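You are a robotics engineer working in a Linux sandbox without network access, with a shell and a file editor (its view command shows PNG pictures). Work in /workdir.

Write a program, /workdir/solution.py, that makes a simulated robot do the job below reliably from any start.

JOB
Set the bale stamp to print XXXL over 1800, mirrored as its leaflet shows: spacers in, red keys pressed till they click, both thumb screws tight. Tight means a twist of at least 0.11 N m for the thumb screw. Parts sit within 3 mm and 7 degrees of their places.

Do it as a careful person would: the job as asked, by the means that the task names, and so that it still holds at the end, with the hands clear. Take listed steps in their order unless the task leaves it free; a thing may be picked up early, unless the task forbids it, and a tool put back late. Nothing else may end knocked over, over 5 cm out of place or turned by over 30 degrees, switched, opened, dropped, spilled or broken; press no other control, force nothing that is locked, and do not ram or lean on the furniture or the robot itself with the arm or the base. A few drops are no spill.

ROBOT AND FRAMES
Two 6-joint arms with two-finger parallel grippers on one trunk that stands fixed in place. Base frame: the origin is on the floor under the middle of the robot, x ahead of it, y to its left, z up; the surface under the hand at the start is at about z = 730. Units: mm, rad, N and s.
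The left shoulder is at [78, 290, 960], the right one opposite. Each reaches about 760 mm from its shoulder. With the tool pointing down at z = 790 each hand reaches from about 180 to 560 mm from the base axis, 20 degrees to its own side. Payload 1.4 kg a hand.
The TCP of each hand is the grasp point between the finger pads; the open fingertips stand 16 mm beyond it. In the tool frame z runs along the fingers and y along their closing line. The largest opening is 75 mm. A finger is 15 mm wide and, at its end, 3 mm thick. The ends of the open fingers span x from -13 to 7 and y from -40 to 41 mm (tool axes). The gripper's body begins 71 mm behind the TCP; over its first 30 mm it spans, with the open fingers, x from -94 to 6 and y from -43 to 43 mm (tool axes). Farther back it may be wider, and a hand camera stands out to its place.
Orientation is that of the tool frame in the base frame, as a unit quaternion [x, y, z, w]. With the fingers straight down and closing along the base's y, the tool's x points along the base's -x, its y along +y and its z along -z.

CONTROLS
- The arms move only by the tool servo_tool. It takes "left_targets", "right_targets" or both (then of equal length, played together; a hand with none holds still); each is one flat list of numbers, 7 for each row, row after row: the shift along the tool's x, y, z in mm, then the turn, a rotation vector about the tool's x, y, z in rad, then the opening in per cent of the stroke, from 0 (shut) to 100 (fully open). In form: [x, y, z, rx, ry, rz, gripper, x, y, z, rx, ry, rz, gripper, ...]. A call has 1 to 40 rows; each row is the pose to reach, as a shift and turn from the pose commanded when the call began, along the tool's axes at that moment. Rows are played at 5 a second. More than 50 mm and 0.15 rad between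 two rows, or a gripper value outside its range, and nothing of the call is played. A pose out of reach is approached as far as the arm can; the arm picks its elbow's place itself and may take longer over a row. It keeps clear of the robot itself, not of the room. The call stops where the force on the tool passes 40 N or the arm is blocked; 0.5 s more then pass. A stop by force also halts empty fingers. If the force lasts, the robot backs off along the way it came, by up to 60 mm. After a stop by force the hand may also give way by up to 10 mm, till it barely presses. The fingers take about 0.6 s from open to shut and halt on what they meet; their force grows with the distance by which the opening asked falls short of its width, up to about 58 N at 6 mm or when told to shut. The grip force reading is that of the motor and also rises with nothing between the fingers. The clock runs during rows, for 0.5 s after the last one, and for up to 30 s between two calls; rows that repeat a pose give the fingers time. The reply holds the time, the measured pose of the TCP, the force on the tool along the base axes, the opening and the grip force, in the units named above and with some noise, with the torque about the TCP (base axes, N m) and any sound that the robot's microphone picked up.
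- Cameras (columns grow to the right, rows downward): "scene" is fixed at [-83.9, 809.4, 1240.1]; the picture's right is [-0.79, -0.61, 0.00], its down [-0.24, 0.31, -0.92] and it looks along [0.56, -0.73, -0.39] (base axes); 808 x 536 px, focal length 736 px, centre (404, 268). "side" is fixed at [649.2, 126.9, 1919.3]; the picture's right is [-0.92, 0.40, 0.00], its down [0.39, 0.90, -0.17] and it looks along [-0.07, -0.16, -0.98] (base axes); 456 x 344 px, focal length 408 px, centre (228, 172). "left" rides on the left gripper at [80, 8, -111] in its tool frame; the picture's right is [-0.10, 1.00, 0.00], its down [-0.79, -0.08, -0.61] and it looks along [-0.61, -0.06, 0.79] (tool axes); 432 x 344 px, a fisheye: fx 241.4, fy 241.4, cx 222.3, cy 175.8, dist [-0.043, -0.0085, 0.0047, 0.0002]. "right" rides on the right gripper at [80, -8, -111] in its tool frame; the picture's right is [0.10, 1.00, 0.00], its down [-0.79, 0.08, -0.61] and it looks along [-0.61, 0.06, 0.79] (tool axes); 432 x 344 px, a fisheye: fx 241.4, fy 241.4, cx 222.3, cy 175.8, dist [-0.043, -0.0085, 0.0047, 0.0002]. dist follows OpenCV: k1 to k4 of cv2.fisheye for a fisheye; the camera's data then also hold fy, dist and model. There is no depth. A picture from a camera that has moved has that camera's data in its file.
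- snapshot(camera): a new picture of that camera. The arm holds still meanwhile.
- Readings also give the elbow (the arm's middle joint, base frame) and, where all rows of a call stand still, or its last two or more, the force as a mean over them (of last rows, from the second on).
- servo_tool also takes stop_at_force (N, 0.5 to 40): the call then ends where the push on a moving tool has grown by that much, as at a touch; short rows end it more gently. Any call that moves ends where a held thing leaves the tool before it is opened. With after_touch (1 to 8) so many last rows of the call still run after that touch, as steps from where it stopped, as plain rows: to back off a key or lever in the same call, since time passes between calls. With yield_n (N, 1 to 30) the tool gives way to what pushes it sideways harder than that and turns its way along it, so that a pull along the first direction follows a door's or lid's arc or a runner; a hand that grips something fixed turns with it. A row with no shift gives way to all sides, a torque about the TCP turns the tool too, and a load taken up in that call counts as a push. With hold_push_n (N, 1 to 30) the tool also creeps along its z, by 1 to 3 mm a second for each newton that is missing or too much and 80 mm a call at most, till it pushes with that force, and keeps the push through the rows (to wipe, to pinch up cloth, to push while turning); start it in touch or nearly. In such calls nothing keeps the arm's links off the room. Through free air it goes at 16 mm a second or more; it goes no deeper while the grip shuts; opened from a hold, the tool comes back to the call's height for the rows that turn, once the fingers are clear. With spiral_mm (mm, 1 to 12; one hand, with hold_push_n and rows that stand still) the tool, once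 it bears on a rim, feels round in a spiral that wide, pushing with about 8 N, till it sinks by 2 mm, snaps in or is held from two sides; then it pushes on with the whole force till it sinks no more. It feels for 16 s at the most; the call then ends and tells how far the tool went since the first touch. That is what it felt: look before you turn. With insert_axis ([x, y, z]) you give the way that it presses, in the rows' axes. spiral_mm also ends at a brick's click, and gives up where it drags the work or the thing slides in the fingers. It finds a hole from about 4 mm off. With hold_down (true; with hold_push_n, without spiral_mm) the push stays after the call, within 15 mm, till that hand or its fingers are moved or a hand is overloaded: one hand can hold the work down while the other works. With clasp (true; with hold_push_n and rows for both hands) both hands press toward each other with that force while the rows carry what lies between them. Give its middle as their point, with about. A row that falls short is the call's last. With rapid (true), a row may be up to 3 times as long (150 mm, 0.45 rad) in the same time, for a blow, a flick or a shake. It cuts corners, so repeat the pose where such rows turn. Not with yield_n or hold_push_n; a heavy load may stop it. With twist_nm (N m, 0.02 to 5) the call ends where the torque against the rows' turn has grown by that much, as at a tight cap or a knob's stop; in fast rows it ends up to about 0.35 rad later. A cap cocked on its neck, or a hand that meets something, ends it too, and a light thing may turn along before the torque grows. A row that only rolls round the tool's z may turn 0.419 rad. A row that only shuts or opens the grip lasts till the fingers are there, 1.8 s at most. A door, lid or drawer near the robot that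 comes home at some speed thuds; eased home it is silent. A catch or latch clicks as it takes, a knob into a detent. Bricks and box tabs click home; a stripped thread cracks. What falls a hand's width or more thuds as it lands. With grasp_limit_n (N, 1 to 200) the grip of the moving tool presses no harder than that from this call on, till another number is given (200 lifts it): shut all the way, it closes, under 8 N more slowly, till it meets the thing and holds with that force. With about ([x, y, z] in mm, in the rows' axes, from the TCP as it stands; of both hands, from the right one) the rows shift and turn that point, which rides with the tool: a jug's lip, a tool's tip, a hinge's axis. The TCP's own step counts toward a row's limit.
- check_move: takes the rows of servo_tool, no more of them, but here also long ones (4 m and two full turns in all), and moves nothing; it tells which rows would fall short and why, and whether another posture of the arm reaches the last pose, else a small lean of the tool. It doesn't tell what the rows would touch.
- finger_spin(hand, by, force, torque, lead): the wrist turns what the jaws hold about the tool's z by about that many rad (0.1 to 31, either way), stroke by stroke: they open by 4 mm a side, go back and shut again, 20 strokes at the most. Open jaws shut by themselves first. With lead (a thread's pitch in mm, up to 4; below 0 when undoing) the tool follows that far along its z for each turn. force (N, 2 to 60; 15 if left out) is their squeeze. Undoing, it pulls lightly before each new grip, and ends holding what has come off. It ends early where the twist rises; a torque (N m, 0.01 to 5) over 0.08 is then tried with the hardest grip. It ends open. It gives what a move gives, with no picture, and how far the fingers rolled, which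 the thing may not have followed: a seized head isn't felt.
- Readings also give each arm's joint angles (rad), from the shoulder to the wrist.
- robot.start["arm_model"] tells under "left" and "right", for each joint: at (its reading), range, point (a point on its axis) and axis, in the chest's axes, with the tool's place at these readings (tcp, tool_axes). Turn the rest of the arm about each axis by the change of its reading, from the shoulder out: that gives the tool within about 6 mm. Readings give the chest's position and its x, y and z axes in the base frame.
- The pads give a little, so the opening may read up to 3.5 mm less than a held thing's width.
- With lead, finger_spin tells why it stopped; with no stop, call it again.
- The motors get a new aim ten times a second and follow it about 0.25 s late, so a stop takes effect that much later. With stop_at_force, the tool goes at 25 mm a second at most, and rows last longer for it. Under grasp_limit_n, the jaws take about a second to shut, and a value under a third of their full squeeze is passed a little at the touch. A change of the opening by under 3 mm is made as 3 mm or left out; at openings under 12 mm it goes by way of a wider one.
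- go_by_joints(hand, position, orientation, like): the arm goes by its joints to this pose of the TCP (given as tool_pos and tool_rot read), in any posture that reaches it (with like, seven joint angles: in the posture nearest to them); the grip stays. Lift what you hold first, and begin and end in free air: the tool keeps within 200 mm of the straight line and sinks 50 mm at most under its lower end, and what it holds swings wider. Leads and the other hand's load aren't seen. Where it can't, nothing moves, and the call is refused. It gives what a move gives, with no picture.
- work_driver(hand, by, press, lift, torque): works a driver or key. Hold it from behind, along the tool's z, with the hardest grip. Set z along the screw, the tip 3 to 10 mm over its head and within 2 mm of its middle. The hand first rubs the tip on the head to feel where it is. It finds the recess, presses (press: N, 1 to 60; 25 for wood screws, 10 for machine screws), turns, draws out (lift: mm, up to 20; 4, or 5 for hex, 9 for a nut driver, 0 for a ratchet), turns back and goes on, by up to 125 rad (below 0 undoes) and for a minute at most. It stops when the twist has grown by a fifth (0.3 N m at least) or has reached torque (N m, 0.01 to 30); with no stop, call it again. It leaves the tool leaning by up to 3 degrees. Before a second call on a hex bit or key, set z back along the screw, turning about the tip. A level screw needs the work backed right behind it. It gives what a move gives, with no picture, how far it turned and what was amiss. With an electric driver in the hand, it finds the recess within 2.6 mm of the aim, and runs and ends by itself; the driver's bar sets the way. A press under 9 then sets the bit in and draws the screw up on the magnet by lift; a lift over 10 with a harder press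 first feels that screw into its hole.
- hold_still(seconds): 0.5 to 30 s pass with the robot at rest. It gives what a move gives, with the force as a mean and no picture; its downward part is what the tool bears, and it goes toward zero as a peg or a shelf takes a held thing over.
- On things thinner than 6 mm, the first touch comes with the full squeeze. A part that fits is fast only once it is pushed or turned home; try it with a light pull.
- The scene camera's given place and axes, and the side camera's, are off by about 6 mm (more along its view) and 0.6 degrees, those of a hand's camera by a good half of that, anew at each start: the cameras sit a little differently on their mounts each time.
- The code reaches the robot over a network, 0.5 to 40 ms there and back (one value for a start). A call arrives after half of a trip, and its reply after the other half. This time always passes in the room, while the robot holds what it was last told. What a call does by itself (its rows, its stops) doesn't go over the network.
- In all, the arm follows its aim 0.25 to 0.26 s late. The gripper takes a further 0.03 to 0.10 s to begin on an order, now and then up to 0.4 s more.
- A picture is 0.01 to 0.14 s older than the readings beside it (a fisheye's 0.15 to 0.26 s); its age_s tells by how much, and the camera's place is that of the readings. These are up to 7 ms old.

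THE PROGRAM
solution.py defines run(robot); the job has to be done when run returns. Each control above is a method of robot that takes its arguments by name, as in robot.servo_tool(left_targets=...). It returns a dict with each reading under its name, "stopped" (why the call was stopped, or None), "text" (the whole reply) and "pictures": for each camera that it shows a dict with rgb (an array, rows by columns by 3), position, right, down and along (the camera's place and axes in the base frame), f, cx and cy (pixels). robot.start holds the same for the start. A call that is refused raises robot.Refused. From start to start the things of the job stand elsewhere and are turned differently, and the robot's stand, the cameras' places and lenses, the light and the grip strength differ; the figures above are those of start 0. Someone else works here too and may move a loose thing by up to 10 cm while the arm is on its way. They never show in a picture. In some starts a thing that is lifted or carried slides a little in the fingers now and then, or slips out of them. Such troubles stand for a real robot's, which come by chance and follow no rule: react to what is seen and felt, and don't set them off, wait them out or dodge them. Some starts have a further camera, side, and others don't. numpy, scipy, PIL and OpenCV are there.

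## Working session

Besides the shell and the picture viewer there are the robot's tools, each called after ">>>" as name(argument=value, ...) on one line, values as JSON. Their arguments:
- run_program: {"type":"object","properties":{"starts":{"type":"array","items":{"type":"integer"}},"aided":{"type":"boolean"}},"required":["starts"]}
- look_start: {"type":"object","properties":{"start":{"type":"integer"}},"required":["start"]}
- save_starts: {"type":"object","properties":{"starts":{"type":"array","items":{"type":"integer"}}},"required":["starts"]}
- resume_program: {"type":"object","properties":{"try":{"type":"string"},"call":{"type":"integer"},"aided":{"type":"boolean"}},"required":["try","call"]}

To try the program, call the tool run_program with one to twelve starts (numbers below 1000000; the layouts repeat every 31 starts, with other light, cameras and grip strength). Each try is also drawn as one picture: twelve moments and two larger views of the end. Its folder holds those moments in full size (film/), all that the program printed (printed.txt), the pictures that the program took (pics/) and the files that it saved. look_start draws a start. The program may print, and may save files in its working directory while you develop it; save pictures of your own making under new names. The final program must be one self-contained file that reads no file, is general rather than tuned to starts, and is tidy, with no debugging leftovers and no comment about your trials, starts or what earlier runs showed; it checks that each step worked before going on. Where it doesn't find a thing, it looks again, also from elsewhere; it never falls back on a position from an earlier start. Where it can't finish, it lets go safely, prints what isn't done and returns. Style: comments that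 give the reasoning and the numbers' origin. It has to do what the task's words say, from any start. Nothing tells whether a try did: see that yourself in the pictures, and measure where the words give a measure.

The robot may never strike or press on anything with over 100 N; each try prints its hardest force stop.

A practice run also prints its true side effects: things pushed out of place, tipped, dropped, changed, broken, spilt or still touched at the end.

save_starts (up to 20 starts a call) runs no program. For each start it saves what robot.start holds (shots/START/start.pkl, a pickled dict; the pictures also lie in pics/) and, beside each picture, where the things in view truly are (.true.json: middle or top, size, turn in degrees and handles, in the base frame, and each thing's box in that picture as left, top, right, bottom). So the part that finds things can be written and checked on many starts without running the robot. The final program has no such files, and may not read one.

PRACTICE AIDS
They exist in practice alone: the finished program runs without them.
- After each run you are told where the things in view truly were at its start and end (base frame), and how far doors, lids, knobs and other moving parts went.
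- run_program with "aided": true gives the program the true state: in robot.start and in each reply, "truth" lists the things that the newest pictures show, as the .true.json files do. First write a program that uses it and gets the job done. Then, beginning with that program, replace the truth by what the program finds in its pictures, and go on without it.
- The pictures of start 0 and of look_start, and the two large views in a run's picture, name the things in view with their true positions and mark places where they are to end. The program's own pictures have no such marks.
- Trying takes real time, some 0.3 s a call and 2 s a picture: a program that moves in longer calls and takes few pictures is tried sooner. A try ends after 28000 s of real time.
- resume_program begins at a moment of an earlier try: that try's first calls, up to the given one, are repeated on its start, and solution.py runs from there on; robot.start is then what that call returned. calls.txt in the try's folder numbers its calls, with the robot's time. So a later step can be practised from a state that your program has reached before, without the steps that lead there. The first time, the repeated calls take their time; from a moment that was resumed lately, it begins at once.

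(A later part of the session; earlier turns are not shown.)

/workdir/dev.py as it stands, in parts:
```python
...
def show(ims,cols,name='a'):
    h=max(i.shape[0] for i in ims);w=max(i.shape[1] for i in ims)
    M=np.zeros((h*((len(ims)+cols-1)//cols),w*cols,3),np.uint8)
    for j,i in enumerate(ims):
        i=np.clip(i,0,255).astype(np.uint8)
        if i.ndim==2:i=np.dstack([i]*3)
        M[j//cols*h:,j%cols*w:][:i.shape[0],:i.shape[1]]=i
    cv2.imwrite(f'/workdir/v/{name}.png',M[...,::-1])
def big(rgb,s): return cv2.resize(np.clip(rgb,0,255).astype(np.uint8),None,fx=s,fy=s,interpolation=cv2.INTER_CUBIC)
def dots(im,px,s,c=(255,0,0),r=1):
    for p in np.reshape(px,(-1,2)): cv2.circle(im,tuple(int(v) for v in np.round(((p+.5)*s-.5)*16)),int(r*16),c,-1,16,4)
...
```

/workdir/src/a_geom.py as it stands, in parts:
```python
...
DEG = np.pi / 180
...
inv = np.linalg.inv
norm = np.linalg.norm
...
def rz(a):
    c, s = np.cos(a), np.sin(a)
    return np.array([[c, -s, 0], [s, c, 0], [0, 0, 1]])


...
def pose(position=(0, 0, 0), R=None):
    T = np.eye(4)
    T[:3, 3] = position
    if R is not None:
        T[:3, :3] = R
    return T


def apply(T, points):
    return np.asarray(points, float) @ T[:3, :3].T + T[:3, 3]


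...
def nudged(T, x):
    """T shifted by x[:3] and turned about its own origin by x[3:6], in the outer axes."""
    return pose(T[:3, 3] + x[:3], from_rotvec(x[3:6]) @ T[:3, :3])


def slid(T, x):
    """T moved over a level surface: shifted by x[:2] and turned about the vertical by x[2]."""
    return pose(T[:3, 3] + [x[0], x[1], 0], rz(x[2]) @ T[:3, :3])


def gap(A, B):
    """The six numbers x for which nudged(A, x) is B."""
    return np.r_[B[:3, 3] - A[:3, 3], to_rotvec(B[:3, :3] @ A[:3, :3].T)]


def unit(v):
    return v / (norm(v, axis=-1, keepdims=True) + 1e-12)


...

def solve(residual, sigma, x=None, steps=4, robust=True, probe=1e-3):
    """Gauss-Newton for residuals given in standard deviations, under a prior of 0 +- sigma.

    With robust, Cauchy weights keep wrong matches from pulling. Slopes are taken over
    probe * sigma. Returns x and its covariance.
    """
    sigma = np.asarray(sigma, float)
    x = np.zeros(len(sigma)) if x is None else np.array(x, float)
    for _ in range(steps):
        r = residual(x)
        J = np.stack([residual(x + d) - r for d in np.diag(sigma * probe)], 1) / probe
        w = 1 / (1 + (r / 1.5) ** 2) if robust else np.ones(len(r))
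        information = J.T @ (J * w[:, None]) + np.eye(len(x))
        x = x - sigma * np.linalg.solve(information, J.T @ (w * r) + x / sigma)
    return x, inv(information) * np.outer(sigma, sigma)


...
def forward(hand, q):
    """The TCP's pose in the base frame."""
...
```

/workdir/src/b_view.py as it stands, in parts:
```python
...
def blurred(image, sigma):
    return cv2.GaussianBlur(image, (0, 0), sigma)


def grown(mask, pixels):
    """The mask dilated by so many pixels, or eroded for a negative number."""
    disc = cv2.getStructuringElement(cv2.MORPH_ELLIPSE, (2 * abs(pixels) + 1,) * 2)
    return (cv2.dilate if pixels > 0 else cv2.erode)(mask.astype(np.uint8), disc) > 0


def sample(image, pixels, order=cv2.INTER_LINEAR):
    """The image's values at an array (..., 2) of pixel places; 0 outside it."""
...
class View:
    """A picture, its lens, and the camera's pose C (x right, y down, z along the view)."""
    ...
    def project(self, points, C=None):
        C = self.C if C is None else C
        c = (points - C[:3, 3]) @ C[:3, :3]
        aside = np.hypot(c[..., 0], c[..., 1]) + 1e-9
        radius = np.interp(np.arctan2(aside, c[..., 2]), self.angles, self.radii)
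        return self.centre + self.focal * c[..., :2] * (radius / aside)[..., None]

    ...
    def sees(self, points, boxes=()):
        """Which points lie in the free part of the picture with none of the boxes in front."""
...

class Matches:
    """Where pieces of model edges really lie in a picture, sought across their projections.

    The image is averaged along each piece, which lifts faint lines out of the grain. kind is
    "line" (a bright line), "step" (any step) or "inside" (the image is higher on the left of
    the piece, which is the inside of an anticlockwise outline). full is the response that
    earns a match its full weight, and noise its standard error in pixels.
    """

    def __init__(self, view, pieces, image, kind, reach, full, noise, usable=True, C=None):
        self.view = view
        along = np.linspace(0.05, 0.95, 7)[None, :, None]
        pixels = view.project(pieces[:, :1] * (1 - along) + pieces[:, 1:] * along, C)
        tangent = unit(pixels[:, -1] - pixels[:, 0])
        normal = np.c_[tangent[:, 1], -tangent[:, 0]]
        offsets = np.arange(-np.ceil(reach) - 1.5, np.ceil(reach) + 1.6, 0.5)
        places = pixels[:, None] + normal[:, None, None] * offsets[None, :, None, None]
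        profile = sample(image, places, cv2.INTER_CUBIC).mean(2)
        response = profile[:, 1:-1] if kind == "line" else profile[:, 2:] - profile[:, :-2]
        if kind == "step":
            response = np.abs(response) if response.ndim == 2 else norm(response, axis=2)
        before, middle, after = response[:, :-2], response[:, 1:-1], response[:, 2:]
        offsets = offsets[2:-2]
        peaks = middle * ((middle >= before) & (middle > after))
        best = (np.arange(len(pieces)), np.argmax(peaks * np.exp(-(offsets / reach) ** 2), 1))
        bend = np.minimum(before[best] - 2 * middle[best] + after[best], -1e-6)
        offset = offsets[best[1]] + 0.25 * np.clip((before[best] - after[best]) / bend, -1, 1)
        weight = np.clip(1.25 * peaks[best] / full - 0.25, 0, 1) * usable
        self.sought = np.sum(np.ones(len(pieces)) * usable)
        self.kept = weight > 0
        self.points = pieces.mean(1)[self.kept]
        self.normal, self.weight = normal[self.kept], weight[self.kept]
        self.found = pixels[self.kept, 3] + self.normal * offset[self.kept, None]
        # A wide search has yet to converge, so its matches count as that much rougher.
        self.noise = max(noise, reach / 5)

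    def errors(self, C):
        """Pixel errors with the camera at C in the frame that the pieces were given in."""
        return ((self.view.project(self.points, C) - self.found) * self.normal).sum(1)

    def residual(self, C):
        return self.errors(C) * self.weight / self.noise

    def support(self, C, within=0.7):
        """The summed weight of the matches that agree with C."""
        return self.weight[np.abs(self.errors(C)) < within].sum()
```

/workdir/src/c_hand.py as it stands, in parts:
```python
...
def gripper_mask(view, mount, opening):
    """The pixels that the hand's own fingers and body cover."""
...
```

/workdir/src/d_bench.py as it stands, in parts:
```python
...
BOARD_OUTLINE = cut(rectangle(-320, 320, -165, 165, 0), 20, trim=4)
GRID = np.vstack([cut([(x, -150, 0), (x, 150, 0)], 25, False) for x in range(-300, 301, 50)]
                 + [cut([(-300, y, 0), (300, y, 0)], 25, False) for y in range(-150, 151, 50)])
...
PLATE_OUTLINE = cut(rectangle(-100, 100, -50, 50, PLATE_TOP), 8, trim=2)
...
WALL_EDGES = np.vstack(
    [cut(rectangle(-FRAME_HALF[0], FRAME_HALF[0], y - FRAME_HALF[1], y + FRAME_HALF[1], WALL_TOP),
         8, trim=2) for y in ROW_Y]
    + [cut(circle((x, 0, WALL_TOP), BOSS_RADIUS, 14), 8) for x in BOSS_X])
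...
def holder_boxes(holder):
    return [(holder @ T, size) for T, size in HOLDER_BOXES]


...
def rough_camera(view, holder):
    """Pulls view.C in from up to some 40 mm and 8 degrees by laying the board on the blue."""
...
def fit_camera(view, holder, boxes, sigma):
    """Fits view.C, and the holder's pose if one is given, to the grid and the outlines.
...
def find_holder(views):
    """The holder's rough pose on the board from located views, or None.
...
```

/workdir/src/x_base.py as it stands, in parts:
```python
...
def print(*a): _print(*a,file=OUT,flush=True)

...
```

```bash
cd /workdir && cat src/d_bench.py && cat src/x_base.py && cat dev.py tr.py mont.py
```

```text
# ======================================================================================
# The bench. The arms' readings are off by several degrees, far more than the fits allow,
# so all work is done in the frame of the blue board, whose printed grid tells each picture
# where it was taken from: origin in the middle of its top, x to the right, y away from the
# robot, z up. The holder's frame is alike, with x toward its handle. The sizes were
# measured in hand pictures against the grid.
# ======================================================================================

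BOARD_HALF = np.array([320.0, 165.0])
TABLE_Z = -10.0
BOARD_OUTLINE = cut(rectangle(-320, 320, -165, 165, 0), 20, trim=4)
GRID = np.vstack([cut([(x, -150, 0), (x, 150, 0)], 25, False) for x in range(-300, 301, 50)]
                 + [cut([(-300, y, 0), (300, y, 0)], 25, False) for y in range(-150, 151, 50)])

PLATE_TOP, WALL_TOP = 8.0, 18.0
ROW_Y = (28.0, -28.0)  # the leaflet's upper row, then its lower one
CHANNEL_HALF = np.array([55.0, 11.3])
FRAME_HALF = np.array([61.3, 20.0])
BOSS_X, BOSS_RADIUS = (-86.0, 86.0), 8.5
PLATE_BOX = (pose([0, 0, PLATE_TOP / 2]), (200, 100, PLATE_TOP))
HANDLE_BOX = (pose([139, 0, 9]), (78, 18, 18))
HOLDER_BOXES = ([PLATE_BOX, HANDLE_BOX]
                + [(pose([0, y, WALL_TOP / 2]), (*2 * FRAME_HALF, WALL_TOP)) for y in ROW_Y]
                + [(pose([x, 0, WALL_TOP / 2]), (17, 17, WALL_TOP)) for x in BOSS_X])
PLATE_OUTLINE = cut(rectangle(-100, 100, -50, 50, PLATE_TOP), 8, trim=2)
# The channels' inner edges are left out: their chamfers shine differently from each side.
WALL_EDGES = np.vstack(
    [cut(rectangle(-FRAME_HALF[0], FRAME_HALF[0], y - FRAME_HALF[1], y + FRAME_HALF[1], WALL_TOP),
         8, trim=2) for y in ROW_Y]
    + [cut(circle((x, 0, WALL_TOP), BOSS_RADIUS, 14), 8) for x in BOSS_X])


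def level_points(xs, ys, z=0.0):
    x, y = np.meshgrid(xs, ys)
    return np.stack([x, y, np.full(x.shape, float(z))], -1)


def on_board(points, inset=0.0):
    return (np.abs(np.asarray(points)[..., :2]) < BOARD_HALF - inset).all(-1)


def holder_boxes(holder):
    return [(holder @ T, size) for T, size in HOLDER_BOXES]


def find_board(views, height):
    """The board's rough pose in the base frame, and the share of it that shows blue.

    Slides a rectangle of its size over the pictures, laid out flat at its height.
    """
    cell, best = 5.0, (-np.inf, None, 0.0)
    flat = level_points(np.arange(-800, 800, cell), np.arange(0, 1000, cell), height)
    size = tuple(int(n) for n in 2 * BOARD_HALF / cell)
    for yaw in np.arange(-170, -9, 2) * DEG:
        points = flat @ rz(yaw).T
        blue = np.mean([sample(view.blue, view.project(points)) for view in views], 0)
        inside = cv2.blur(blue, size)
        around = cv2.blur(blue, (size[0] + 16, size[1] + 16))
        _, score, _, (i, j) = cv2.minMaxLoc(blurred(2 * inside - 1.5 * around, 1.5))
        if score > best[0]:
            best = (score, pose(points[j, i], rz(yaw)), inside[j, i])
    return best[1:]


def rough_camera(view, holder):
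    """Pulls view.C in from up to some 40 mm and 8 degrees by laying the board on the blue."""
    points = level_points(np.arange(-396, 400, 8), np.arange(-241, 245, 8)).reshape(-1, 3)
    expected = on_board(points)
    if holder is not None:
        plate = box_distance(points + UP, holder @ PLATE_BOX[0], PLATE_BOX[1]) < 0
        points[plate, 2] = PLATE_TOP
        expected &= ~plate
    free = view.free.astype(np.float32)
    start, x = view.C, None
    for sigma in (12, 6, 3, 1.5):
        image = blurred(view.blue * free, sigma) / (blurred(free, sigma) + 1e-3)
        seen = sample(grown(view.free, -4), view.project(points)) > 0.99
        x, _ = solve(lambda x: 2 * (sample(image, view.project(points[seen], nudged(start, x)))
                                    - expected[seen]),
                     [20, 20, 8, 0.06, 0.06, 0.06], x, steps=6, probe=0.05)
        view.C = nudged(start, x)


def fit_camera(view, holder, boxes, sigma):
    """Fits view.C, and the holder's pose if one is given, to the grid and the outlines.

    sigma is the trust in the present values: camera mm, camera rad, holder mm. Returns the
    holder's pose, the covariance of all nine numbers, and the shares of the board's and the
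    holder's edges in view that were found where the fit puts them.
    """
    start = view.C
    boxes = list(boxes) + (holder_boxes(holder) if holder is not None else [])
    clean = grown(view.blue & view.free, -2).astype(np.float32)
    lines = (view.grey - blurred(view.grey * clean, 2) / (blurred(clean, 2) + 1e-3)) * clean
    lines = np.clip(lines * 95 / np.maximum(view.grey, 40), -6, 6)
    prior = np.repeat([sigma[0], sigma[1], sigma[2], sigma[2] / 80], [3, 3, 2, 1])
    x = np.zeros(9)

    def visible(pieces):
        return view.sees(pieces[:, 0], boxes) & view.sees(pieces[:, 1], boxes)

    def cameras(x):
        C = nudged(start, x)
        return C, (inv(slid(holder, x[6:])) @ C if holder is not None else None)

    for reach in (8, 5, 3, 2, 1.5):
        C, relative = cameras(x)
        board = [Matches(view, BOARD_OUTLINE, view.blueness, "inside", reach, 12, 0.4,
                         visible(BOARD_OUTLINE)),
                 Matches(view, GRID, lines, "line", reach, 2.5, 0.3, visible(GRID))]
        metal = [] if holder is None else [
            Matches(view, PLATE_OUTLINE, view.rgb[..., 0], "inside", reach, 14, 0.4,
                    visible(apply(holder, PLATE_OUTLINE)), relative)]
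        if metal and reach <= 2:
            metal.append(Matches(view, WALL_EDGES, view.rgb[..., 0], "inside", reach, 14, 0.4,
                                 visible(apply(holder, WALL_EDGES)), relative))

        def residual(x):
            C, relative = cameras(x)
            return np.concatenate([m.residual(C) for m in board]
                                  + [m.residual(relative) for m in metal])

        x, covariance = solve(residual, prior, x)
        view.C, relative = cameras(x)
    shares = [sum(m.support(C) for m in group) / (sum(m.sought for m in group) + 5)
              for group, C in ((board, view.C), (metal[:1], relative))]
    view.debug = board, metal  # DEV
    return (slid(holder, x[6:]) if holder is not None else None), covariance, *shares


def find_holder(views):
    """The holder's rough pose on the board from located views, or None.

    It shows as a grey plate with a red-brown handle at one end, and blue around it.
    """
    cell, best = 3.0, (0.0, None)
    flat = level_points(np.arange(-420, 421, cell), np.arange(-270, 271, cell), PLATE_TOP)
    layers, count = np.zeros(flat.shape, np.float32), 0.1
    for view in views:
        pixels = view.project(flat)
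        r, g, b = np.moveaxis(sample(view.rgb, pixels), -1, 0)
        seen = sample(view.free, pixels) * on_board(flat)
        kinds = np.stack([(b < 1.35 * r) & (r < 1.25 * b), r > 1.35 * g, b > 1.5 * r], -1)
        layers, count = layers + kinds * seen[..., None], count + seen[..., None]
    layers = (layers / count).astype(np.float32)
    around = level_points(np.arange(-180, 181, cell), np.arange(-180, 181, cell), 4)
    for yaw in np.arange(-180, 180, 3) * DEG:
        plate, handle = (box_distance(around @ rz(yaw), *box) for box in (PLATE_BOX, HANDLE_BOX))
        parts = [(plate < 0, 0.6), (handle < 0, 0.2), ((plate > 0) & (plate < 12), 0.2)]
        template = np.stack([weight * m / m.sum() for m, weight in parts], -1).astype(np.float32)
        _, score, _, (i, j) = cv2.minMaxLoc(cv2.matchTemplate(layers, template, cv2.TM_CCORR))
        if score > best[0]:
            middle = len(around) // 2
            best = (score, pose(flat[j + middle, i + middle] * [1, 1, 0], rz(yaw)))
    return best[1] if best[0] > 0.5 else None


import pickle, time
import numpy as np
from scipy.spatial.transform import Rotation as Rot
np.set_printoptions(precision=2,suppress=True,linewidth=200)
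SIDE={'left':-1,'right':1}
def rx(a): c,s=np.cos(a),np.sin(a); return np.array([[1,0,0],[0,c,-s],[0,s,c]])
def ry(a): c,s=np.cos(a),np.sin(a); return np.array([[c,0,s],[0,1,0],[-s,0,c]])
def rz(a): c,s=np.cos(a),np.sin(a); return np.array([[c,-s,0],[s,c,0],[0,0,1]])
def pose(p,R):
    T=np.eye(4);T[:3,:3]=R;T[:3,3]=p;return T
inv=np.linalg.inv
def fk(hand,q):
    s=SIDE[hand]
    A=rz(s*q[0]); p=np.array([60,-300.*s,960])+A@[20,0,0]
    A=A@ry(q[1]); p=p+A@[0,0,264]
    A=A@ry(q[2]); p=p+A@[-60,0,245]
    A=A@ry(q[3]); p=p+A@[0,0,74]
    A=A@rx(s*(q[4]-np.pi/2))@rz(s*q[5])
    return pose(p+A@[44,0,166.3],A)
def ik(hand,T):
    s=SIDE[hand];R=T[:3,:3]
    w=T[:3,3]-R@[44,0,166.3]-[60,-300.*s,960]
    phi=np.arctan2(w[1],w[0]); M=rz(-phi)@R
    b=np.arctan2(M[0,2],M[2,2])%(2*np.pi); M=ry(-b)@M
    c=np.arctan2(-M[1,2],M[2,2]); M=rx(-c)@M
    d=np.arctan2(M[1,0],M[0,0])
    r=np.hypot(w[0],w[1])-20-74*np.sin(b); z=w[2]-74*np.cos(b)
    D=np.hypot(r,z);L=np.hypot(60,245)
    k=(D*D-264**2-L*L)/(2*264*L)
    if abs(k)>1: return None
    e=np.arccos(k); q2=np.arctan2(r,z)-np.arctan2(L*np.sin(e),264+L*np.cos(e)); q4=e+np.arctan2(60,245)
    return np.array([s*phi,q2,q4,b-q2-q4,np.pi/2+s*c,s*d])
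R0=np.diag([-1.,1,-1])
def down(yaw=0,pitch=0,roll=0):
    return rz(np.radians(yaw))@rx(np.radians(roll))@ry(-np.radians(pitch))@R0
LOG=[]
OUT=open('out.txt','w')
_print=print
def print(*a): _print(*a,file=OUT,flush=True)

class Arm:
    def __init__(s,robot,hand):
        s.robot=robot;s.hand=hand;s.take(robot.start);s.cmd=s.T.copy();s.grip=min(100,s.width/.75)
    def take(s,r):
        h=s.hand;s.r=r
        s.T=pose(r[h+'_tool_pos'],Rot.from_quat(r[h+'_tool_rot']).as_matrix())
        s.q=np.delete(r[h+'_joint angles'],2);s.F=np.array(r[h+'_contact_force']);s.M=np.array(r[h+'_ft_torque']);s.width=r[h+'_gripper_width'];s.ff=r[h+'_finger_force']
    def show(s,tag):
        r=s.r
        extra={k:v for k,v in r.items() if not k.startswith(('left_','right_','chest','left joints','right joints','stopped in')) and k not in('text','truth','pictures','time_s') and v is not None}
        print(tag,s.hand[0],r['time_s'],'cmd',s.cmd[:3,3],'err',s.T[:3,3]-s.cmd[:3,3],np.degrees(Rot.from_matrix(s.T[:3,:3]@s.cmd[:3,:3].T).as_rotvec()).round(1),'F',s.F,'M',s.M,'w',s.width,s.ff,extra or '')
    def jump(s,T,settle=True):
        s.take(s.robot.go_by_joints(hand=s.hand,position=T[:3,3].tolist(),orientation=Rot.from_matrix(T[:3,:3]).as_quat().tolist()));s.cmd=T.copy()
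        if settle: s.move(T,hold=1)
    def rows(s,T,grip,step,turn,hold):
        D=inv(s.cmd)@T;v=Rot.from_matrix(D[:3,:3]).as_rotvec()
        n=int(max(1,np.ceil(np.linalg.norm(D[:3,3])/step),np.ceil(np.linalg.norm(v)/turn)))
        rows=[]
        for k in list(range(1,n+1))+[n]*hold: rows+=[*(D[:3,3]*k/n),*(v*k/n),grip]
        return [float(x) for x in rows]
    def move(s,T=None,width=None,step=30,turn=.12,hold=0,tag='mv',**kw):
        if T is None:T=s.cmd
        if width is not None:s.grip=width/.75
        s.grip=min(s.grip,100)
        s.take(s.robot.servo_tool(**{s.hand+'_targets':s.rows(T,s.grip,step,turn,hold)},**kw));s.cmd=T.copy();s.show(tag)
        return s.r
    def play(s,Ts,**kw):
        rows=[]
        for T in Ts:
            D=inv(s.cmd)@T;rows+=[*D[:3,3],*Rot.from_matrix(D[:3,:3]).as_rotvec(),s.grip]
        s.take(s.robot.servo_tool(**{s.hand+'_targets':[float(x) for x in rows]},**kw));s.cmd=Ts[-1].copy();s.show('play')
    def dither(s,amps,sg=(0.1,1,-1,1,1,1)):
        q=ik(s.hand,s.cmd);T=s.cmd.copy()
        s.play([fk(s.hand,q+a*1e-3*np.array(sg)) for a in amps]+[T])
    def by(s,d,**kw):
        T=s.cmd.copy();T[:3,3]+=d;return s.move(T,**kw)
    def snap(s,cam=None):
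        cam=cam or s.hand
        r=s.robot.snapshot(camera=cam);s.truth=r.get('truth')
        LOG.append(dict(cam=cam,pic=r['pictures'][cam],T=s.T,cmd=s.cmd,q=s.q,width=s.width,truth=s.truth,F=s.F))
        return r['pictures'][cam]
def run(robot):
    try: main(robot)
    finally: pickle.dump(LOG,open('log.pkl','wb'))
import os
os.environ['OMP_NUM_THREADS']='1';os.environ['OPENBLAS_NUM_THREADS']='1'
import glob,pickle,json,time,sys
for _f in sorted(glob.glob('/workdir/src/[a-w]_*.py')): exec(compile(open(_f).read(),_f,'exec'))
np.set_printoptions(precision=2,suppress=True,linewidth=200)
def start(s): return pickle.load(open(f'/workdir/shots/{s}/start.pkl','rb'))
def show(ims,cols,name='a'):
    h=max(i.shape[0] for i in ims);w=max(i.shape[1] for i in ims)
    M=np.zeros((h*((len(ims)+cols-1)//cols),w*cols,3),np.uint8)
    for j,i in enumerate(ims):
        i=np.clip(i,0,255).astype(np.uint8)
        if i.ndim==2:i=np.dstack([i]*3)
        M[j//cols*h:,j%cols*w:][:i.shape[0],:i.shape[1]]=i
    cv2.imwrite(f'/workdir/v/{name}.png',M[...,::-1])
def big(rgb,s): return cv2.resize(np.clip(rgb,0,255).astype(np.uint8),None,fx=s,fy=s,interpolation=cv2.INTER_CUBIC)
def dots(im,px,s,c=(255,0,0),r=1):
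    for p in np.reshape(px,(-1,2)): cv2.circle(im,tuple(int(v) for v in np.round(((p+.5)*s-.5)*16)),int(r*16),c,-1,16,4)
def label(im,t,p=(2,10),c=(255,255,0),sz=.4): cv2.putText(im,str(t),(int(p[0]),int(p[1])),0,sz,c,1,16)
import json,glob,os
def truth(s):
    out=[]
    for f in glob.glob(f'/workdir/shots/{s}/pics/*.true.json'):
        for t in json.load(open(f))['things']:
            if not any(t['name']==o['name'] and t.get('centre')==o.get('centre') for o in out): out.append(t)
    return out
import sys,glob
from PIL import Image, ImageDraw
def mont(files,out,cols=3,scale=1.5,crop=None):
    ims=[Image.open(f).convert('RGB') for f in files]
    if crop: ims=[i.crop(crop) for i in ims]
    w=int(max(i.width for i in ims)*scale);h=int(max(i.height for i in ims)*scale)
    M=Image.new('RGB',(w*cols,h*((len(ims)+cols-1)//cols)))
    for j,(f,i) in enumerate(zip(files,ims)):
        i=i.resize((int(i.width*scale),int(i.height*scale)),Image.LANCZOS)
        ImageDraw.Draw(i).text((3,3),f.split('/')[-1],fill=(255,255,0))
        M.paste(i,((j%cols)*w,(j//cols)*h))
    M.save(out)
if __name__=='__main__':
    mont(sys.argv[3:],'/workdir/v/a.png',int(sys.argv[1]),float(sys.argv[2]))
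```

View /workdir/v/a.png

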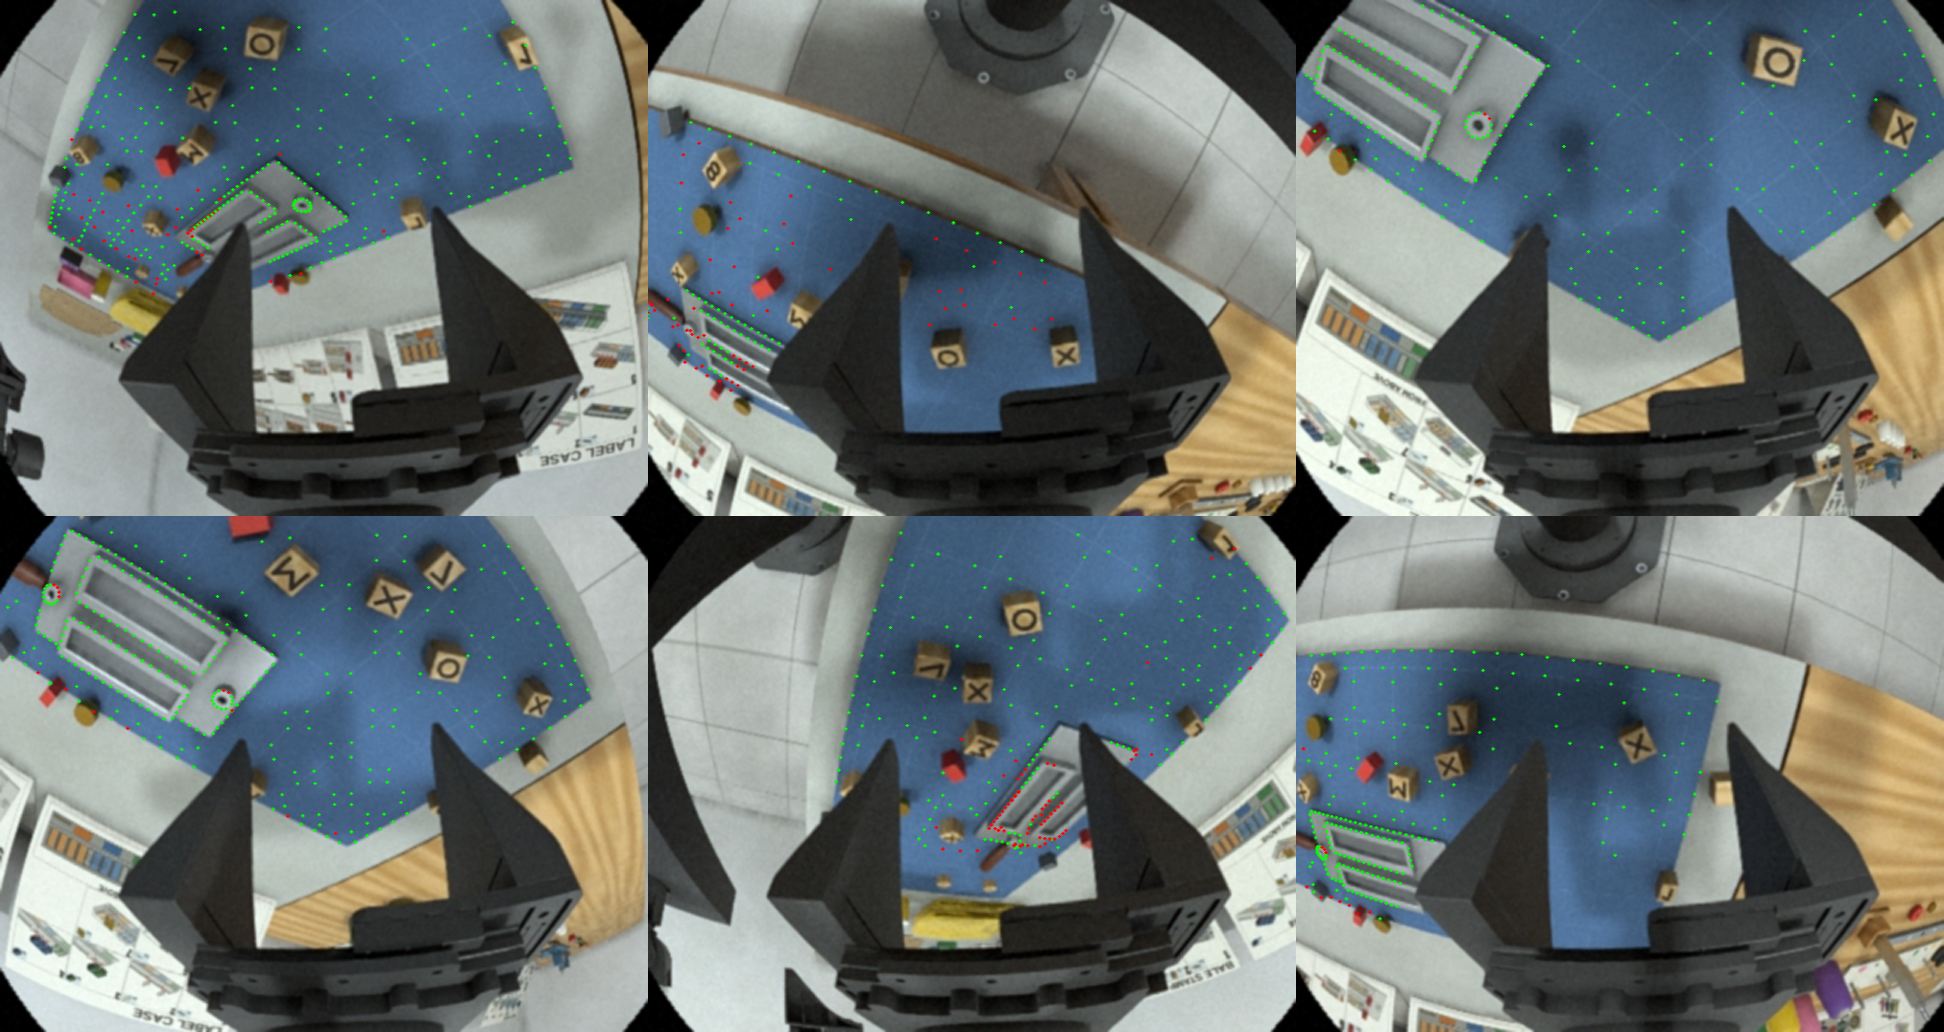

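```bash
cd /workdir && cat t5.py t6.py t3.py src/x3.py && ls runs runs/007_start20 && ls start0/pics
```

```text
from dev import *
B={}
for s in range(1):
    d=start(s);vs=[]
    for c,p in d['pictures'].items():
        v=View(p)
        if c!='side': vs.append(v)
    t=time.time();T,sh=find_board(vs,740);B[s]=T
    print(s,T[:2,3].round(),round(to_rotvec(T)[2]/DEG),round(float(sh),2),end=' | ')
print(time.time()-t)
for s,b in((20,(435,-50)),(22,(485,-100))):
    W=pose([*b,740],rz(-np.pi/2));L=pickle.load(open(f'runs/007_start{s}/log.pkl','rb'));o=[];res=[];vs=[]
    for l in L:
        v=View(l['pic']);h=l['cam'];C0=v.C;v.C=inv(W)@v.C;v.free&=~grown(gripper_mask(v,MOUNT[h],75),8)
        H=pose([0,60,0]);t=time.time()
        rough_camera(v,H);C1=v.C;t1=time.time()
        H2,cov,a,b=fit_camera(v,H,[],(8,.05,3))
        res.append(np.r_[gap(H,H2)[[0,1,5]]*[1,1,1/DEG],a,b,np.sqrt(np.diag(cov)[:3].sum()),norm(gap(C1,v.C)[:3]),t1-t,time.time()-t1])
        l['C']=W@v.C;l['C0']=C0;l['cov']=cov;vs.append(v)
        if len(o)<6 and len(res)%5==1:
            im=big(v.rgb,1.5)
            for m in v.debug[0]:dots(im,m.found[abs(m.errors(v.C))<.7],1.5,(0,255,0));dots(im,m.found[abs(m.errors(v.C))>.7],1.5)
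            for m in v.debug[1]:e=abs(m.errors(inv(H2)@v.C));dots(im,m.found[e<.7],1.5,(0,255,0));dots(im,m.found[e>.7],1.5)
            o.append(im)
    print(np.percentile(res,[0,10,50,90,100],0))
    t=time.time();print(find_holder(vs[::8]),time.time()-t)
    for l in L: del l['pic']
    pickle.dump(L,open(f'cal{s}.pkl','wb'))
show(o,3)
from dev import *
from scipy.optimize import least_squares
np.set_printoptions(precision=1)
for s in (20,22):
  L=pickle.load(open(f'cal{s}.pkl','rb'))
  for h in SIDE:
    D=[l for l in L if l['cam']==h]
    Q=[inverse(h,l['C0']@inv(MOUNT[h])) for l in D]
    def model(x,q):
        return forward(h,q+x[:6])@nudged(MOUNT[h],x[6:12])
    def E(x): return np.array([gap(model(x,q)@inv(MOUNT[h]),l['C']@inv(MOUNT[h]))*[1,1,1,200,200,200] for q,l in zip(Q,D)])
    r=least_squares(lambda x:np.r_[E(x).ravel(),x[6:9]/3,x[9:12]/.005],np.zeros(12),loss='cauchy')
    print(s,h,r.x[:6]*1000,r.x[6:9],r.x[9:]*1000,np.median(abs(E(r.x)),0).round(2).tolist())
    if s==22:
      for q,l in zip(Q,D):
        q2=inverse(h,l['C']@inv(nudged(MOUNT[h],r.x[6:12])))
        if q2 is not None and h=='right':print(l['pat'],q.round(2).tolist(),(q2-q-r.x[:6])*1000)
from dev import *
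from scipy.optimize import least_squares
from scipy.sparse import lil_matrix
MOUNT={h:pose([80.5,-7.9*s,-110.4],rz(-(90+5.62*s)*DEG)@rx(37.72*DEG)@rz(np.pi)) for h,s in SIDE.items()}
V=[]
for s in range(39):
    d=start(s)
    for h in SIDE: V.append((h,View(d['pictures'][h]),75.,len(V)))
N=len(V)
for l in pickle.load(open('runs/006_start4/log.pkl','rb'))[30:36]: V.append(('left',View(l['pic']),l['width'],N))
N+=1
ZO=np.array([14,8,0,-10,-20,-30,-42.]);ZB=np.array([15,5,-10,-25.])
P0=np.r_[6,15.5,2.6,4.2,6,8.2,11.6,15.6,20, -5,-12,-22,-32.]
def model(P,w):
    out=[]
    for sg in(1,-1):
        o=np.c_[0*ZO+P[0],sg*(w/2+P[2:9]),ZO];b=np.c_[P[9:13],0*ZB+sg*w/2,ZB]
        t=[(P[0]-.5,sg*(w/2+.7),P[1]),(P[0]-.5,sg*(w/2+1.6),P[1])]
        out+=[cut(o,5,False),cut(b,6.9,False),cut(t,.3,False)]
    return np.vstack(out)
def mod2(P,w):
    out=[]
    for sg in(1,-1):
        o=np.c_[0*ZO+P[0],sg*(w/2+P[2:9]),ZO];b=np.c_[P[9:13],0*ZB+sg*w/2,ZB]
        t=np.array([(P[0]-.5,sg*(w/2+.7),P[1]),(P[0]-.5,sg*(w/2+1.6),P[1])])
        for c in(o,b,t):
            for a,bb in zip(c,c[1:]):
                p=np.linspace(a,bb,4);out.append(np.stack([p[:-1],p[1:]],1))
    return np.vstack(out)
X=np.zeros((N,6));P=P0.copy();sig=np.r_[2,2,2,.0035,.0035,.0035]
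for it,reach in enumerate((10,6,3,2,1.5,1.5)):
    M=[Matches(v,mod2(P,w),v.rgb,'step',reach,15,.25,C=nudged(MOUNT[h],X[k])) for h,v,w,k in V]
    for k in range(N):
        X[k]=solve(lambda x:np.concatenate([m.residual(nudged(MOUNT[v[0]],x)) for m,v in zip(M,V) if v[3]==k]),sig,X[k])[0]
    if it>=3:
        def f(z):
            r=[];c={}
            for m,(h,v,w,k) in zip(M,V):
                if w not in c:c[w]=mod2(z[:13],w).mean(1)
                m.points=c[w][m.kept];r.append(m.residual(nudged(MOUNT[h],z[13+6*k:][:6])))
            return np.concatenate(r+[(z[13:].reshape(-1,6)/sig).ravel()])
        n=sum(len(m.points) for m in M);S=lil_matrix((n+6*N,13+6*N));i=0
        for m,v in zip(M,V): S[i:i+len(m.points),:13]=1;S[i:i+len(m.points),13+6*v[3]:19+6*v[3]]=1;i+=len(m.points)
        for j in range(6*N):S[n+j,13+j]=1
        r=least_squares(f,np.r_[P,X.ravel()],jac_sparsity=S,loss='soft_l1',x_scale='jac',max_nfev=30);P=r.x[:13];X=r.x[13:].reshape(-1,6);print(P,np.median(abs(r.fun)))
print(X.mean(0)/sig,X.std(0)/sig,X[-1],X[8])
o=[]
for j in (0,1,9,17,81,83):
    h,v,w,k=V[j];im=big(v.rgb*1.5,4);dots(im,v.project(mod2(P,w).mean(1),nudged(MOUNT[h],X[k])),4);o.append(im[500:1000,440:1340])
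show(o,2)
def main(robot):
    t0=time.time()
    L=Arm(robot,'left');R=Arm(robot,'right')
    R.jump(pose([280,-380,930],down()))
    rng=np.random.default_rng(int(L.T[0,3]*10))
    pats=[[0,0],[a*(-1)**k for k,a in enumerate(np.linspace(24,4,10))],np.repeat([a*(-1)**k for k,a in enumerate(np.linspace(18,5,8))],2),[a*(-1)**k for k,a in enumerate(np.linspace(24,4,20))]]
    for A in (L,R):
        s=-SIDE[A.hand];k=0
        while k<32:
            p=[rng.uniform(280,540),s*rng.uniform(-80,300),rng.uniform(815,900)]
            T=pose(p,down(-s*25+rng.uniform(-80,80),rng.uniform(-15,25),rng.uniform(-10,10)));q=ik(A.hand,T)
            if q is None or q[2]<.6 or abs(q[3])>1.45 or abs(q[5])>1.95 or q[1]<.2: continue
            try: A.jump(T,False)
            except robot.Refused as e: print(e);continue
            A.dither(pats[k%4]);A.snap();LOG[-1]['pat']=k%4;k+=1
        A.jump(pose([280,380*s,930],down()))
    _print(time.time()-t0)
runs:
003_start0
004_start0
005_start4
006_start4
007_start20
007_start22
007_start25

runs/007_start20:
calls.txt
film
film.png
log.pkl
out.txt
pics
printed.txt
solution.py
000_left.json
000_left.png
000_right.json
000_right.png
000_scene.json
000_scene.png
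000_side.json
000_side.png
```

View /workdir/start0/pics/000_scene.png

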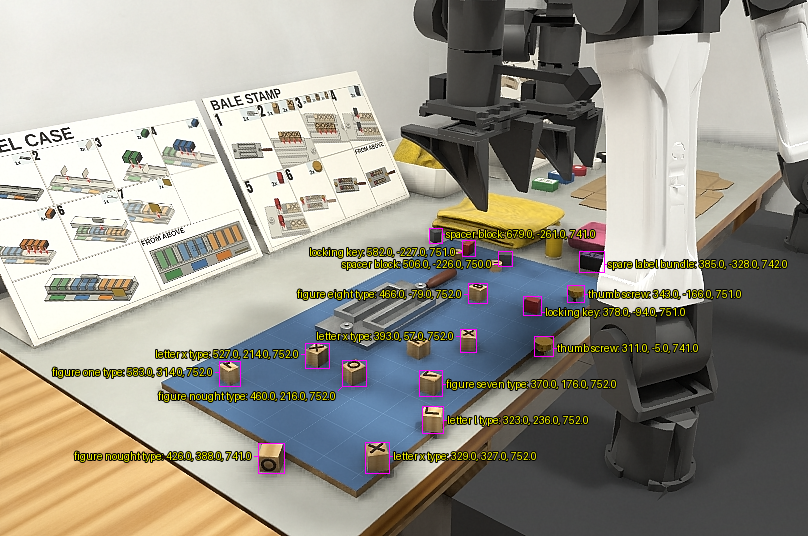

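```bash
cd /workdir && python3 - <<'EOF'
import re
s=open('src/b_view.py').read()
i=s.index('class Matches:')
s=s[:i]+'''class Matches:
    """Where pieces of model edges really lie in a picture, sought across their projections.

    The image is averaged along each piece, which lifts faint lines out of the grain. kind is
    "line" (a bright line), "step" (any step) or "inside" (the image is higher on the left of
    the piece, which is the inside of an anticlockwise outline). reach is the search's range
    in pixels, full the response that earns a match its full weight, and noise its standard
    error in pixels. A wide search keeps three candidates a piece, for consensus() to choose.
    """

    def __init__(self, view, C, pieces, image, kind, reach, full, noise):
        self.view, self.noise, self.sought = view, noise, len(pieces)
        along = np.linspace(0.05, 0.95, 9)[None, :, None]
        pixels = view.project(pieces[:, :1] * (1 - along) + pieces[:, 1:] * along, C)
        tangent = unit(pixels[:, -1] - pixels[:, 0])
        normal = np.c_[tangent[:, 1], -tangent[:, 0]]
        offsets = np.arange(-reach - 1, reach + 1.1, 0.5)
        places = pixels[:, None] + normal[:, None, None] * offsets[None, :, None, None]
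        profile = sample(image, places, cv2.INTER_CUBIC).mean(2)
        response = profile[:, 1:-1] if kind == "line" else profile[:, 2:] - profile[:, :-2]
        if kind == "step":
            response = np.abs(response) if response.ndim == 2 else norm(response, axis=2)
        before, middle, after = response[:, :-2], response[:, 1:-1], response[:, 2:]
        peaks = middle * ((middle >= before) & (middle > after))
        peaks = peaks * sample(view.free, places[:, 2:-2, 4])
        column = np.argsort(-peaks, 1)[:, :3 if reach > 4 else 1]
        piece = np.indices(column.shape)[0]
        strong = peaks[piece, column] > 0.2 * full
        at = (piece[strong], column[strong])
        offset = offsets[at[1] + 2] + 0.25 * (before[at] - after[at]) / (
            before[at] - 2 * middle[at] + after[at])
        self.weight = np.minimum(1.25 * peaks[at] / full - 0.25, 1)
        self.points, self.normal = pieces.mean(1)[at[0]], normal[at[0]]
        self.found = pixels[at[0], 4] + self.normal * offset[:, None]

    def errors(self, C):
        """Pixel errors with the camera at C in the frame that the pieces were given in."""
        return ((self.view.project(self.points, C) - self.found) * self.normal).sum(1)

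    def residual(self, C):
        return self.errors(C) * self.weight / self.noise

    def support(self, C, within=0.7):
        """The summed weight of the matches that agree with C."""
        return self.weight[np.abs(self.errors(C)) < within].sum()


def consensus(errors, weight, count, tolerance, tries=150):
    """The x (count numbers, each 0 +- 1) that brings the most weight within the tolerance.

    Each try draws matches one after the other, each among those that its earlier ones still
    allow, and takes them in by a Kalman step; the try that most matches agree with wins.
    """
    rng = np.random.default_rng(0)
    start = errors(np.zeros(count))
    J = slopes(errors, np.zeros(count))
    x, P = np.zeros((tries, count)), np.tile(np.eye(count), (tries, 1, 1))
    spread = np.tile((J**2).sum(1) + (tolerance / 2) ** 2, (tries, 1))
    each = np.arange(tries)
    for _ in range(2 * count if len(start) else 0):
        error = start + x @ J.T
        k = np.argmax(2 * np.log(weight) - error**2 / (2 * spread) + rng.gumbel(size=error.shape), 1)
        gain = (P @ J[k][..., None])[..., 0] / np.sqrt(spread[each, k])[:, None]
        x -= gain * (error[each, k] / np.sqrt(spread[each, k]))[:, None]
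        P -= gain[:, :, None] * gain[:, None]
        spread -= (gain @ J.T) ** 2
    agreed = np.exp(-0.5 * ((start + x @ J.T) / tolerance) ** 2) @ weight
    return x[np.argmax(agreed - 0.25 * (x**2).sum(1))]


'''
open('src/b_view.py','w').write(s)

s=open('src/a_geom.py').read()
i=s.index('def solve(');j=s.index('# ======',i)
s=s[:i]+'''def slopes(function, x):
    value = function(x)
    return np.stack([function(x + d) - value for d in np.eye(len(x)) * 1e-3], -1) / 1e-3


def solve(residual, x, steps=4, robust=1.5):
    """Gauss-Newton from x on, where residuals and x alike count in standard deviations.

    Cauchy weights keep residuals well over robust from pulling. Returns x and the
    information (inverse covariance) that the residuals alone give on it.
    """
    for _ in range(steps):
        r, J = residual(x), slopes(residual, x)
        weighted = J.T / (1 + (r / robust) ** 2)
        information = weighted @ J
        x = x - np.linalg.solve(information + np.eye(len(x)), weighted @ r + x)
    return x, information


'''+s[j:]
open('src/a_geom.py','w').write(s)

s=open('src/d_bench.py').read()
i=s.index('def rough_camera(');j=s.index('def find_holder(')
s=s[:i]+'''def fit_camera(view, spread, holder, holder_mm, boxes):
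    """Fits view.C, and the holder's pose if one is given, to the grid and the outlines.

    spread is the covariance of view.C as it stands, and holder_mm the doubt about the
    holder. Leaves in the view the information that the picture gives on its pose, and the
    shares of the board's and the holder's outline that lie where the fit puts them. Returns
    the holder's pose.
    """
    start, scale = view.C, np.linalg.cholesky(spread)
    boxes = list(boxes) + (holder_boxes(holder) if holder is not None else [])
    # The grid is only some 3 grey levels brighter than the blue around it.
    clean = grown(view.blue & view.free, -2).astype(np.float32)
    lines = (view.grey - blurred(view.grey * clean, 2) / (blurred(clean, 2) + 1e-3)) * clean
    lines = np.clip(lines * 95 / np.maximum(view.grey, 40), -6, 6)
    blueness = np.maximum(view.blueness, -5)

    def holder_at(x):
        return None if holder is None else slid(holder, x[6:] * holder_mm * [1, 1, 1 / 80])

    def cameras(x):
        C = nudged(start, scale @ x[:6])
        return [C, C] + ([inv(holder_at(x)) @ C] * 2 if holder is not None else [])

    def search(x, reach):
        view.C = cameras(x)[0]
        edges = [(BOARD_OUTLINE, blueness, "inside", 12), (GRID, lines, "line", 2.5),
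                 (PLATE_OUTLINE, view.rgb[..., 0], "inside", 14),
                 (WALL_EDGES, view.rgb[..., 0], "inside", 14)]
        return [Matches(view, C, pieces[view.sees(apply(view.C @ inv(C), pieces), boxes).all(1)],
                        image, kind, reach, full, max(0.4, reach / 5))
                for C, (pieces, image, kind, full) in zip(cameras(x), edges)]

    # The search covers three standard deviations, as seen from some 200 mm away.
    doubt = view.focal[0] * (np.sqrt(np.trace(spread[3:, 3:]) / 3) + holder_mm / 200)
    x = np.zeros(9)
    for reach in [r for r in (min(round(3 * doubt), 50), round(doubt)) if r > 6] + [6]:
        found = search(x, reach)
        share = min(1.0, reach / (3 * doubt))
        x = x + share * consensus(
            lambda d: np.concatenate([m.errors(C) for m, C in zip(found, cameras(x + share * d))]),
            np.concatenate([m.weight for m in found]), 9, 0.6 + reach / 30)
    for reach in (3, 2, 1.5):
        found = search(x, reach)
        x, information = solve(
            lambda x: np.concatenate([m.residual(C) for m, C in zip(found, cameras(x))]), x, 3)
    view.C = cameras(x)[0]
    of_camera = inv(inv(information + np.eye(9))[:6, :6]) - np.eye(6)
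    view.information = inv(scale).T @ of_camera @ inv(scale)
    shares = [m.support(C) / (m.sought + 5) for m, C in zip(found, cameras(x))] + [0]
    view.board_share, view.holder_share = shares[0], shares[2]
    view.debug = found, cameras(x), x  # DEV
    return holder_at(x)


'''+s[j:]
open('src/d_bench.py','w').write(s)
EOF
cat > t5.py <<'EOF'
from dev import *
def overlay(v,s=1.5):
    im=big(v.rgb,s)
    for m,C in zip(*v.debug[:2]):
        e=abs(m.errors(C));dots(im,m.found[e<.7],s,(0,255,0));dots(im,m.found[e>.7],s)
    return im
o=[]
for s,b in((20,(435,-50)),(22,(485,-100)),(25,(385,100))):
    W=pose([*b,740],rz(-np.pi/2));L=pickle.load(open(f'runs/007_start{s}/log.pkl','rb'));res=[];vs=[]
    for l in L:
        v=View(l['pic']);h=l['cam'];C0=v.C;v.C=inv(W)@v.C;v.free&=~grown(gripper_mask(v,MOUNT[h],75),8)
        H=pose([0,60,0]);t=time.time();q=l['q']
        f=lambda x:inv(W)@forward(h,q+x*.04)@MOUNT[h]
        J=slopes(lambda x:gap(f(0),f(x)),np.zeros(6));P=J@J.T+np.diag([8,8,4,.01,.01,.02])**2
        H2=fit_camera(v,P,H,3,[])
        res.append(np.r_[gap(H,H2)[[0,1,5]]*[1,1,1/DEG],v.board_share,v.holder_share,np.sqrt(np.diag(inv(v.information+inv(P)))[:3].sum()),time.time()-t])
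        l['C']=W@v.C;l['C0']=C0;l['inf']=v.information;l['W']=W;l['res']=res[-1];vs.append(v)
    if not L: continue
    res=np.array(res);print(np.percentile(res,[0,10,50,90,100],0))
    for k in np.argsort(res[:,3])[:2]:o.append(overlay(vs[k]))
    for l in L: del l['pic']
    pickle.dump(L,open(f'cal{s}.pkl','wb'))
show(o,3)
EOF
python3 t5.py
```

```text
[[-1.43 -1.52 -0.8   0.62  0.    0.34  0.05]
 [-1.07 -0.67 -0.17  0.68  0.38  0.41  0.09]
 [-0.65 -0.04 -0.04  0.79  0.86  0.55  0.14]
 [-0.22  0.35  0.18  0.84  0.9   0.9   0.19]
 [ 0.24  0.92  0.54  0.9   0.92  1.67  0.27]]
[[-3.95 -1.72 -0.61  0.47  0.    0.33  0.07]
 [-1.64 -1.09 -0.34  0.62  0.61  0.41  0.11]
 [-0.64 -0.49  0.    0.74  0.82  0.66  0.16]
 [-0.01  0.06  0.18  0.84  0.9   1.11  0.22]
 [ 0.31  0.53  0.36  0.87  0.91  2.11  0.27]]
```

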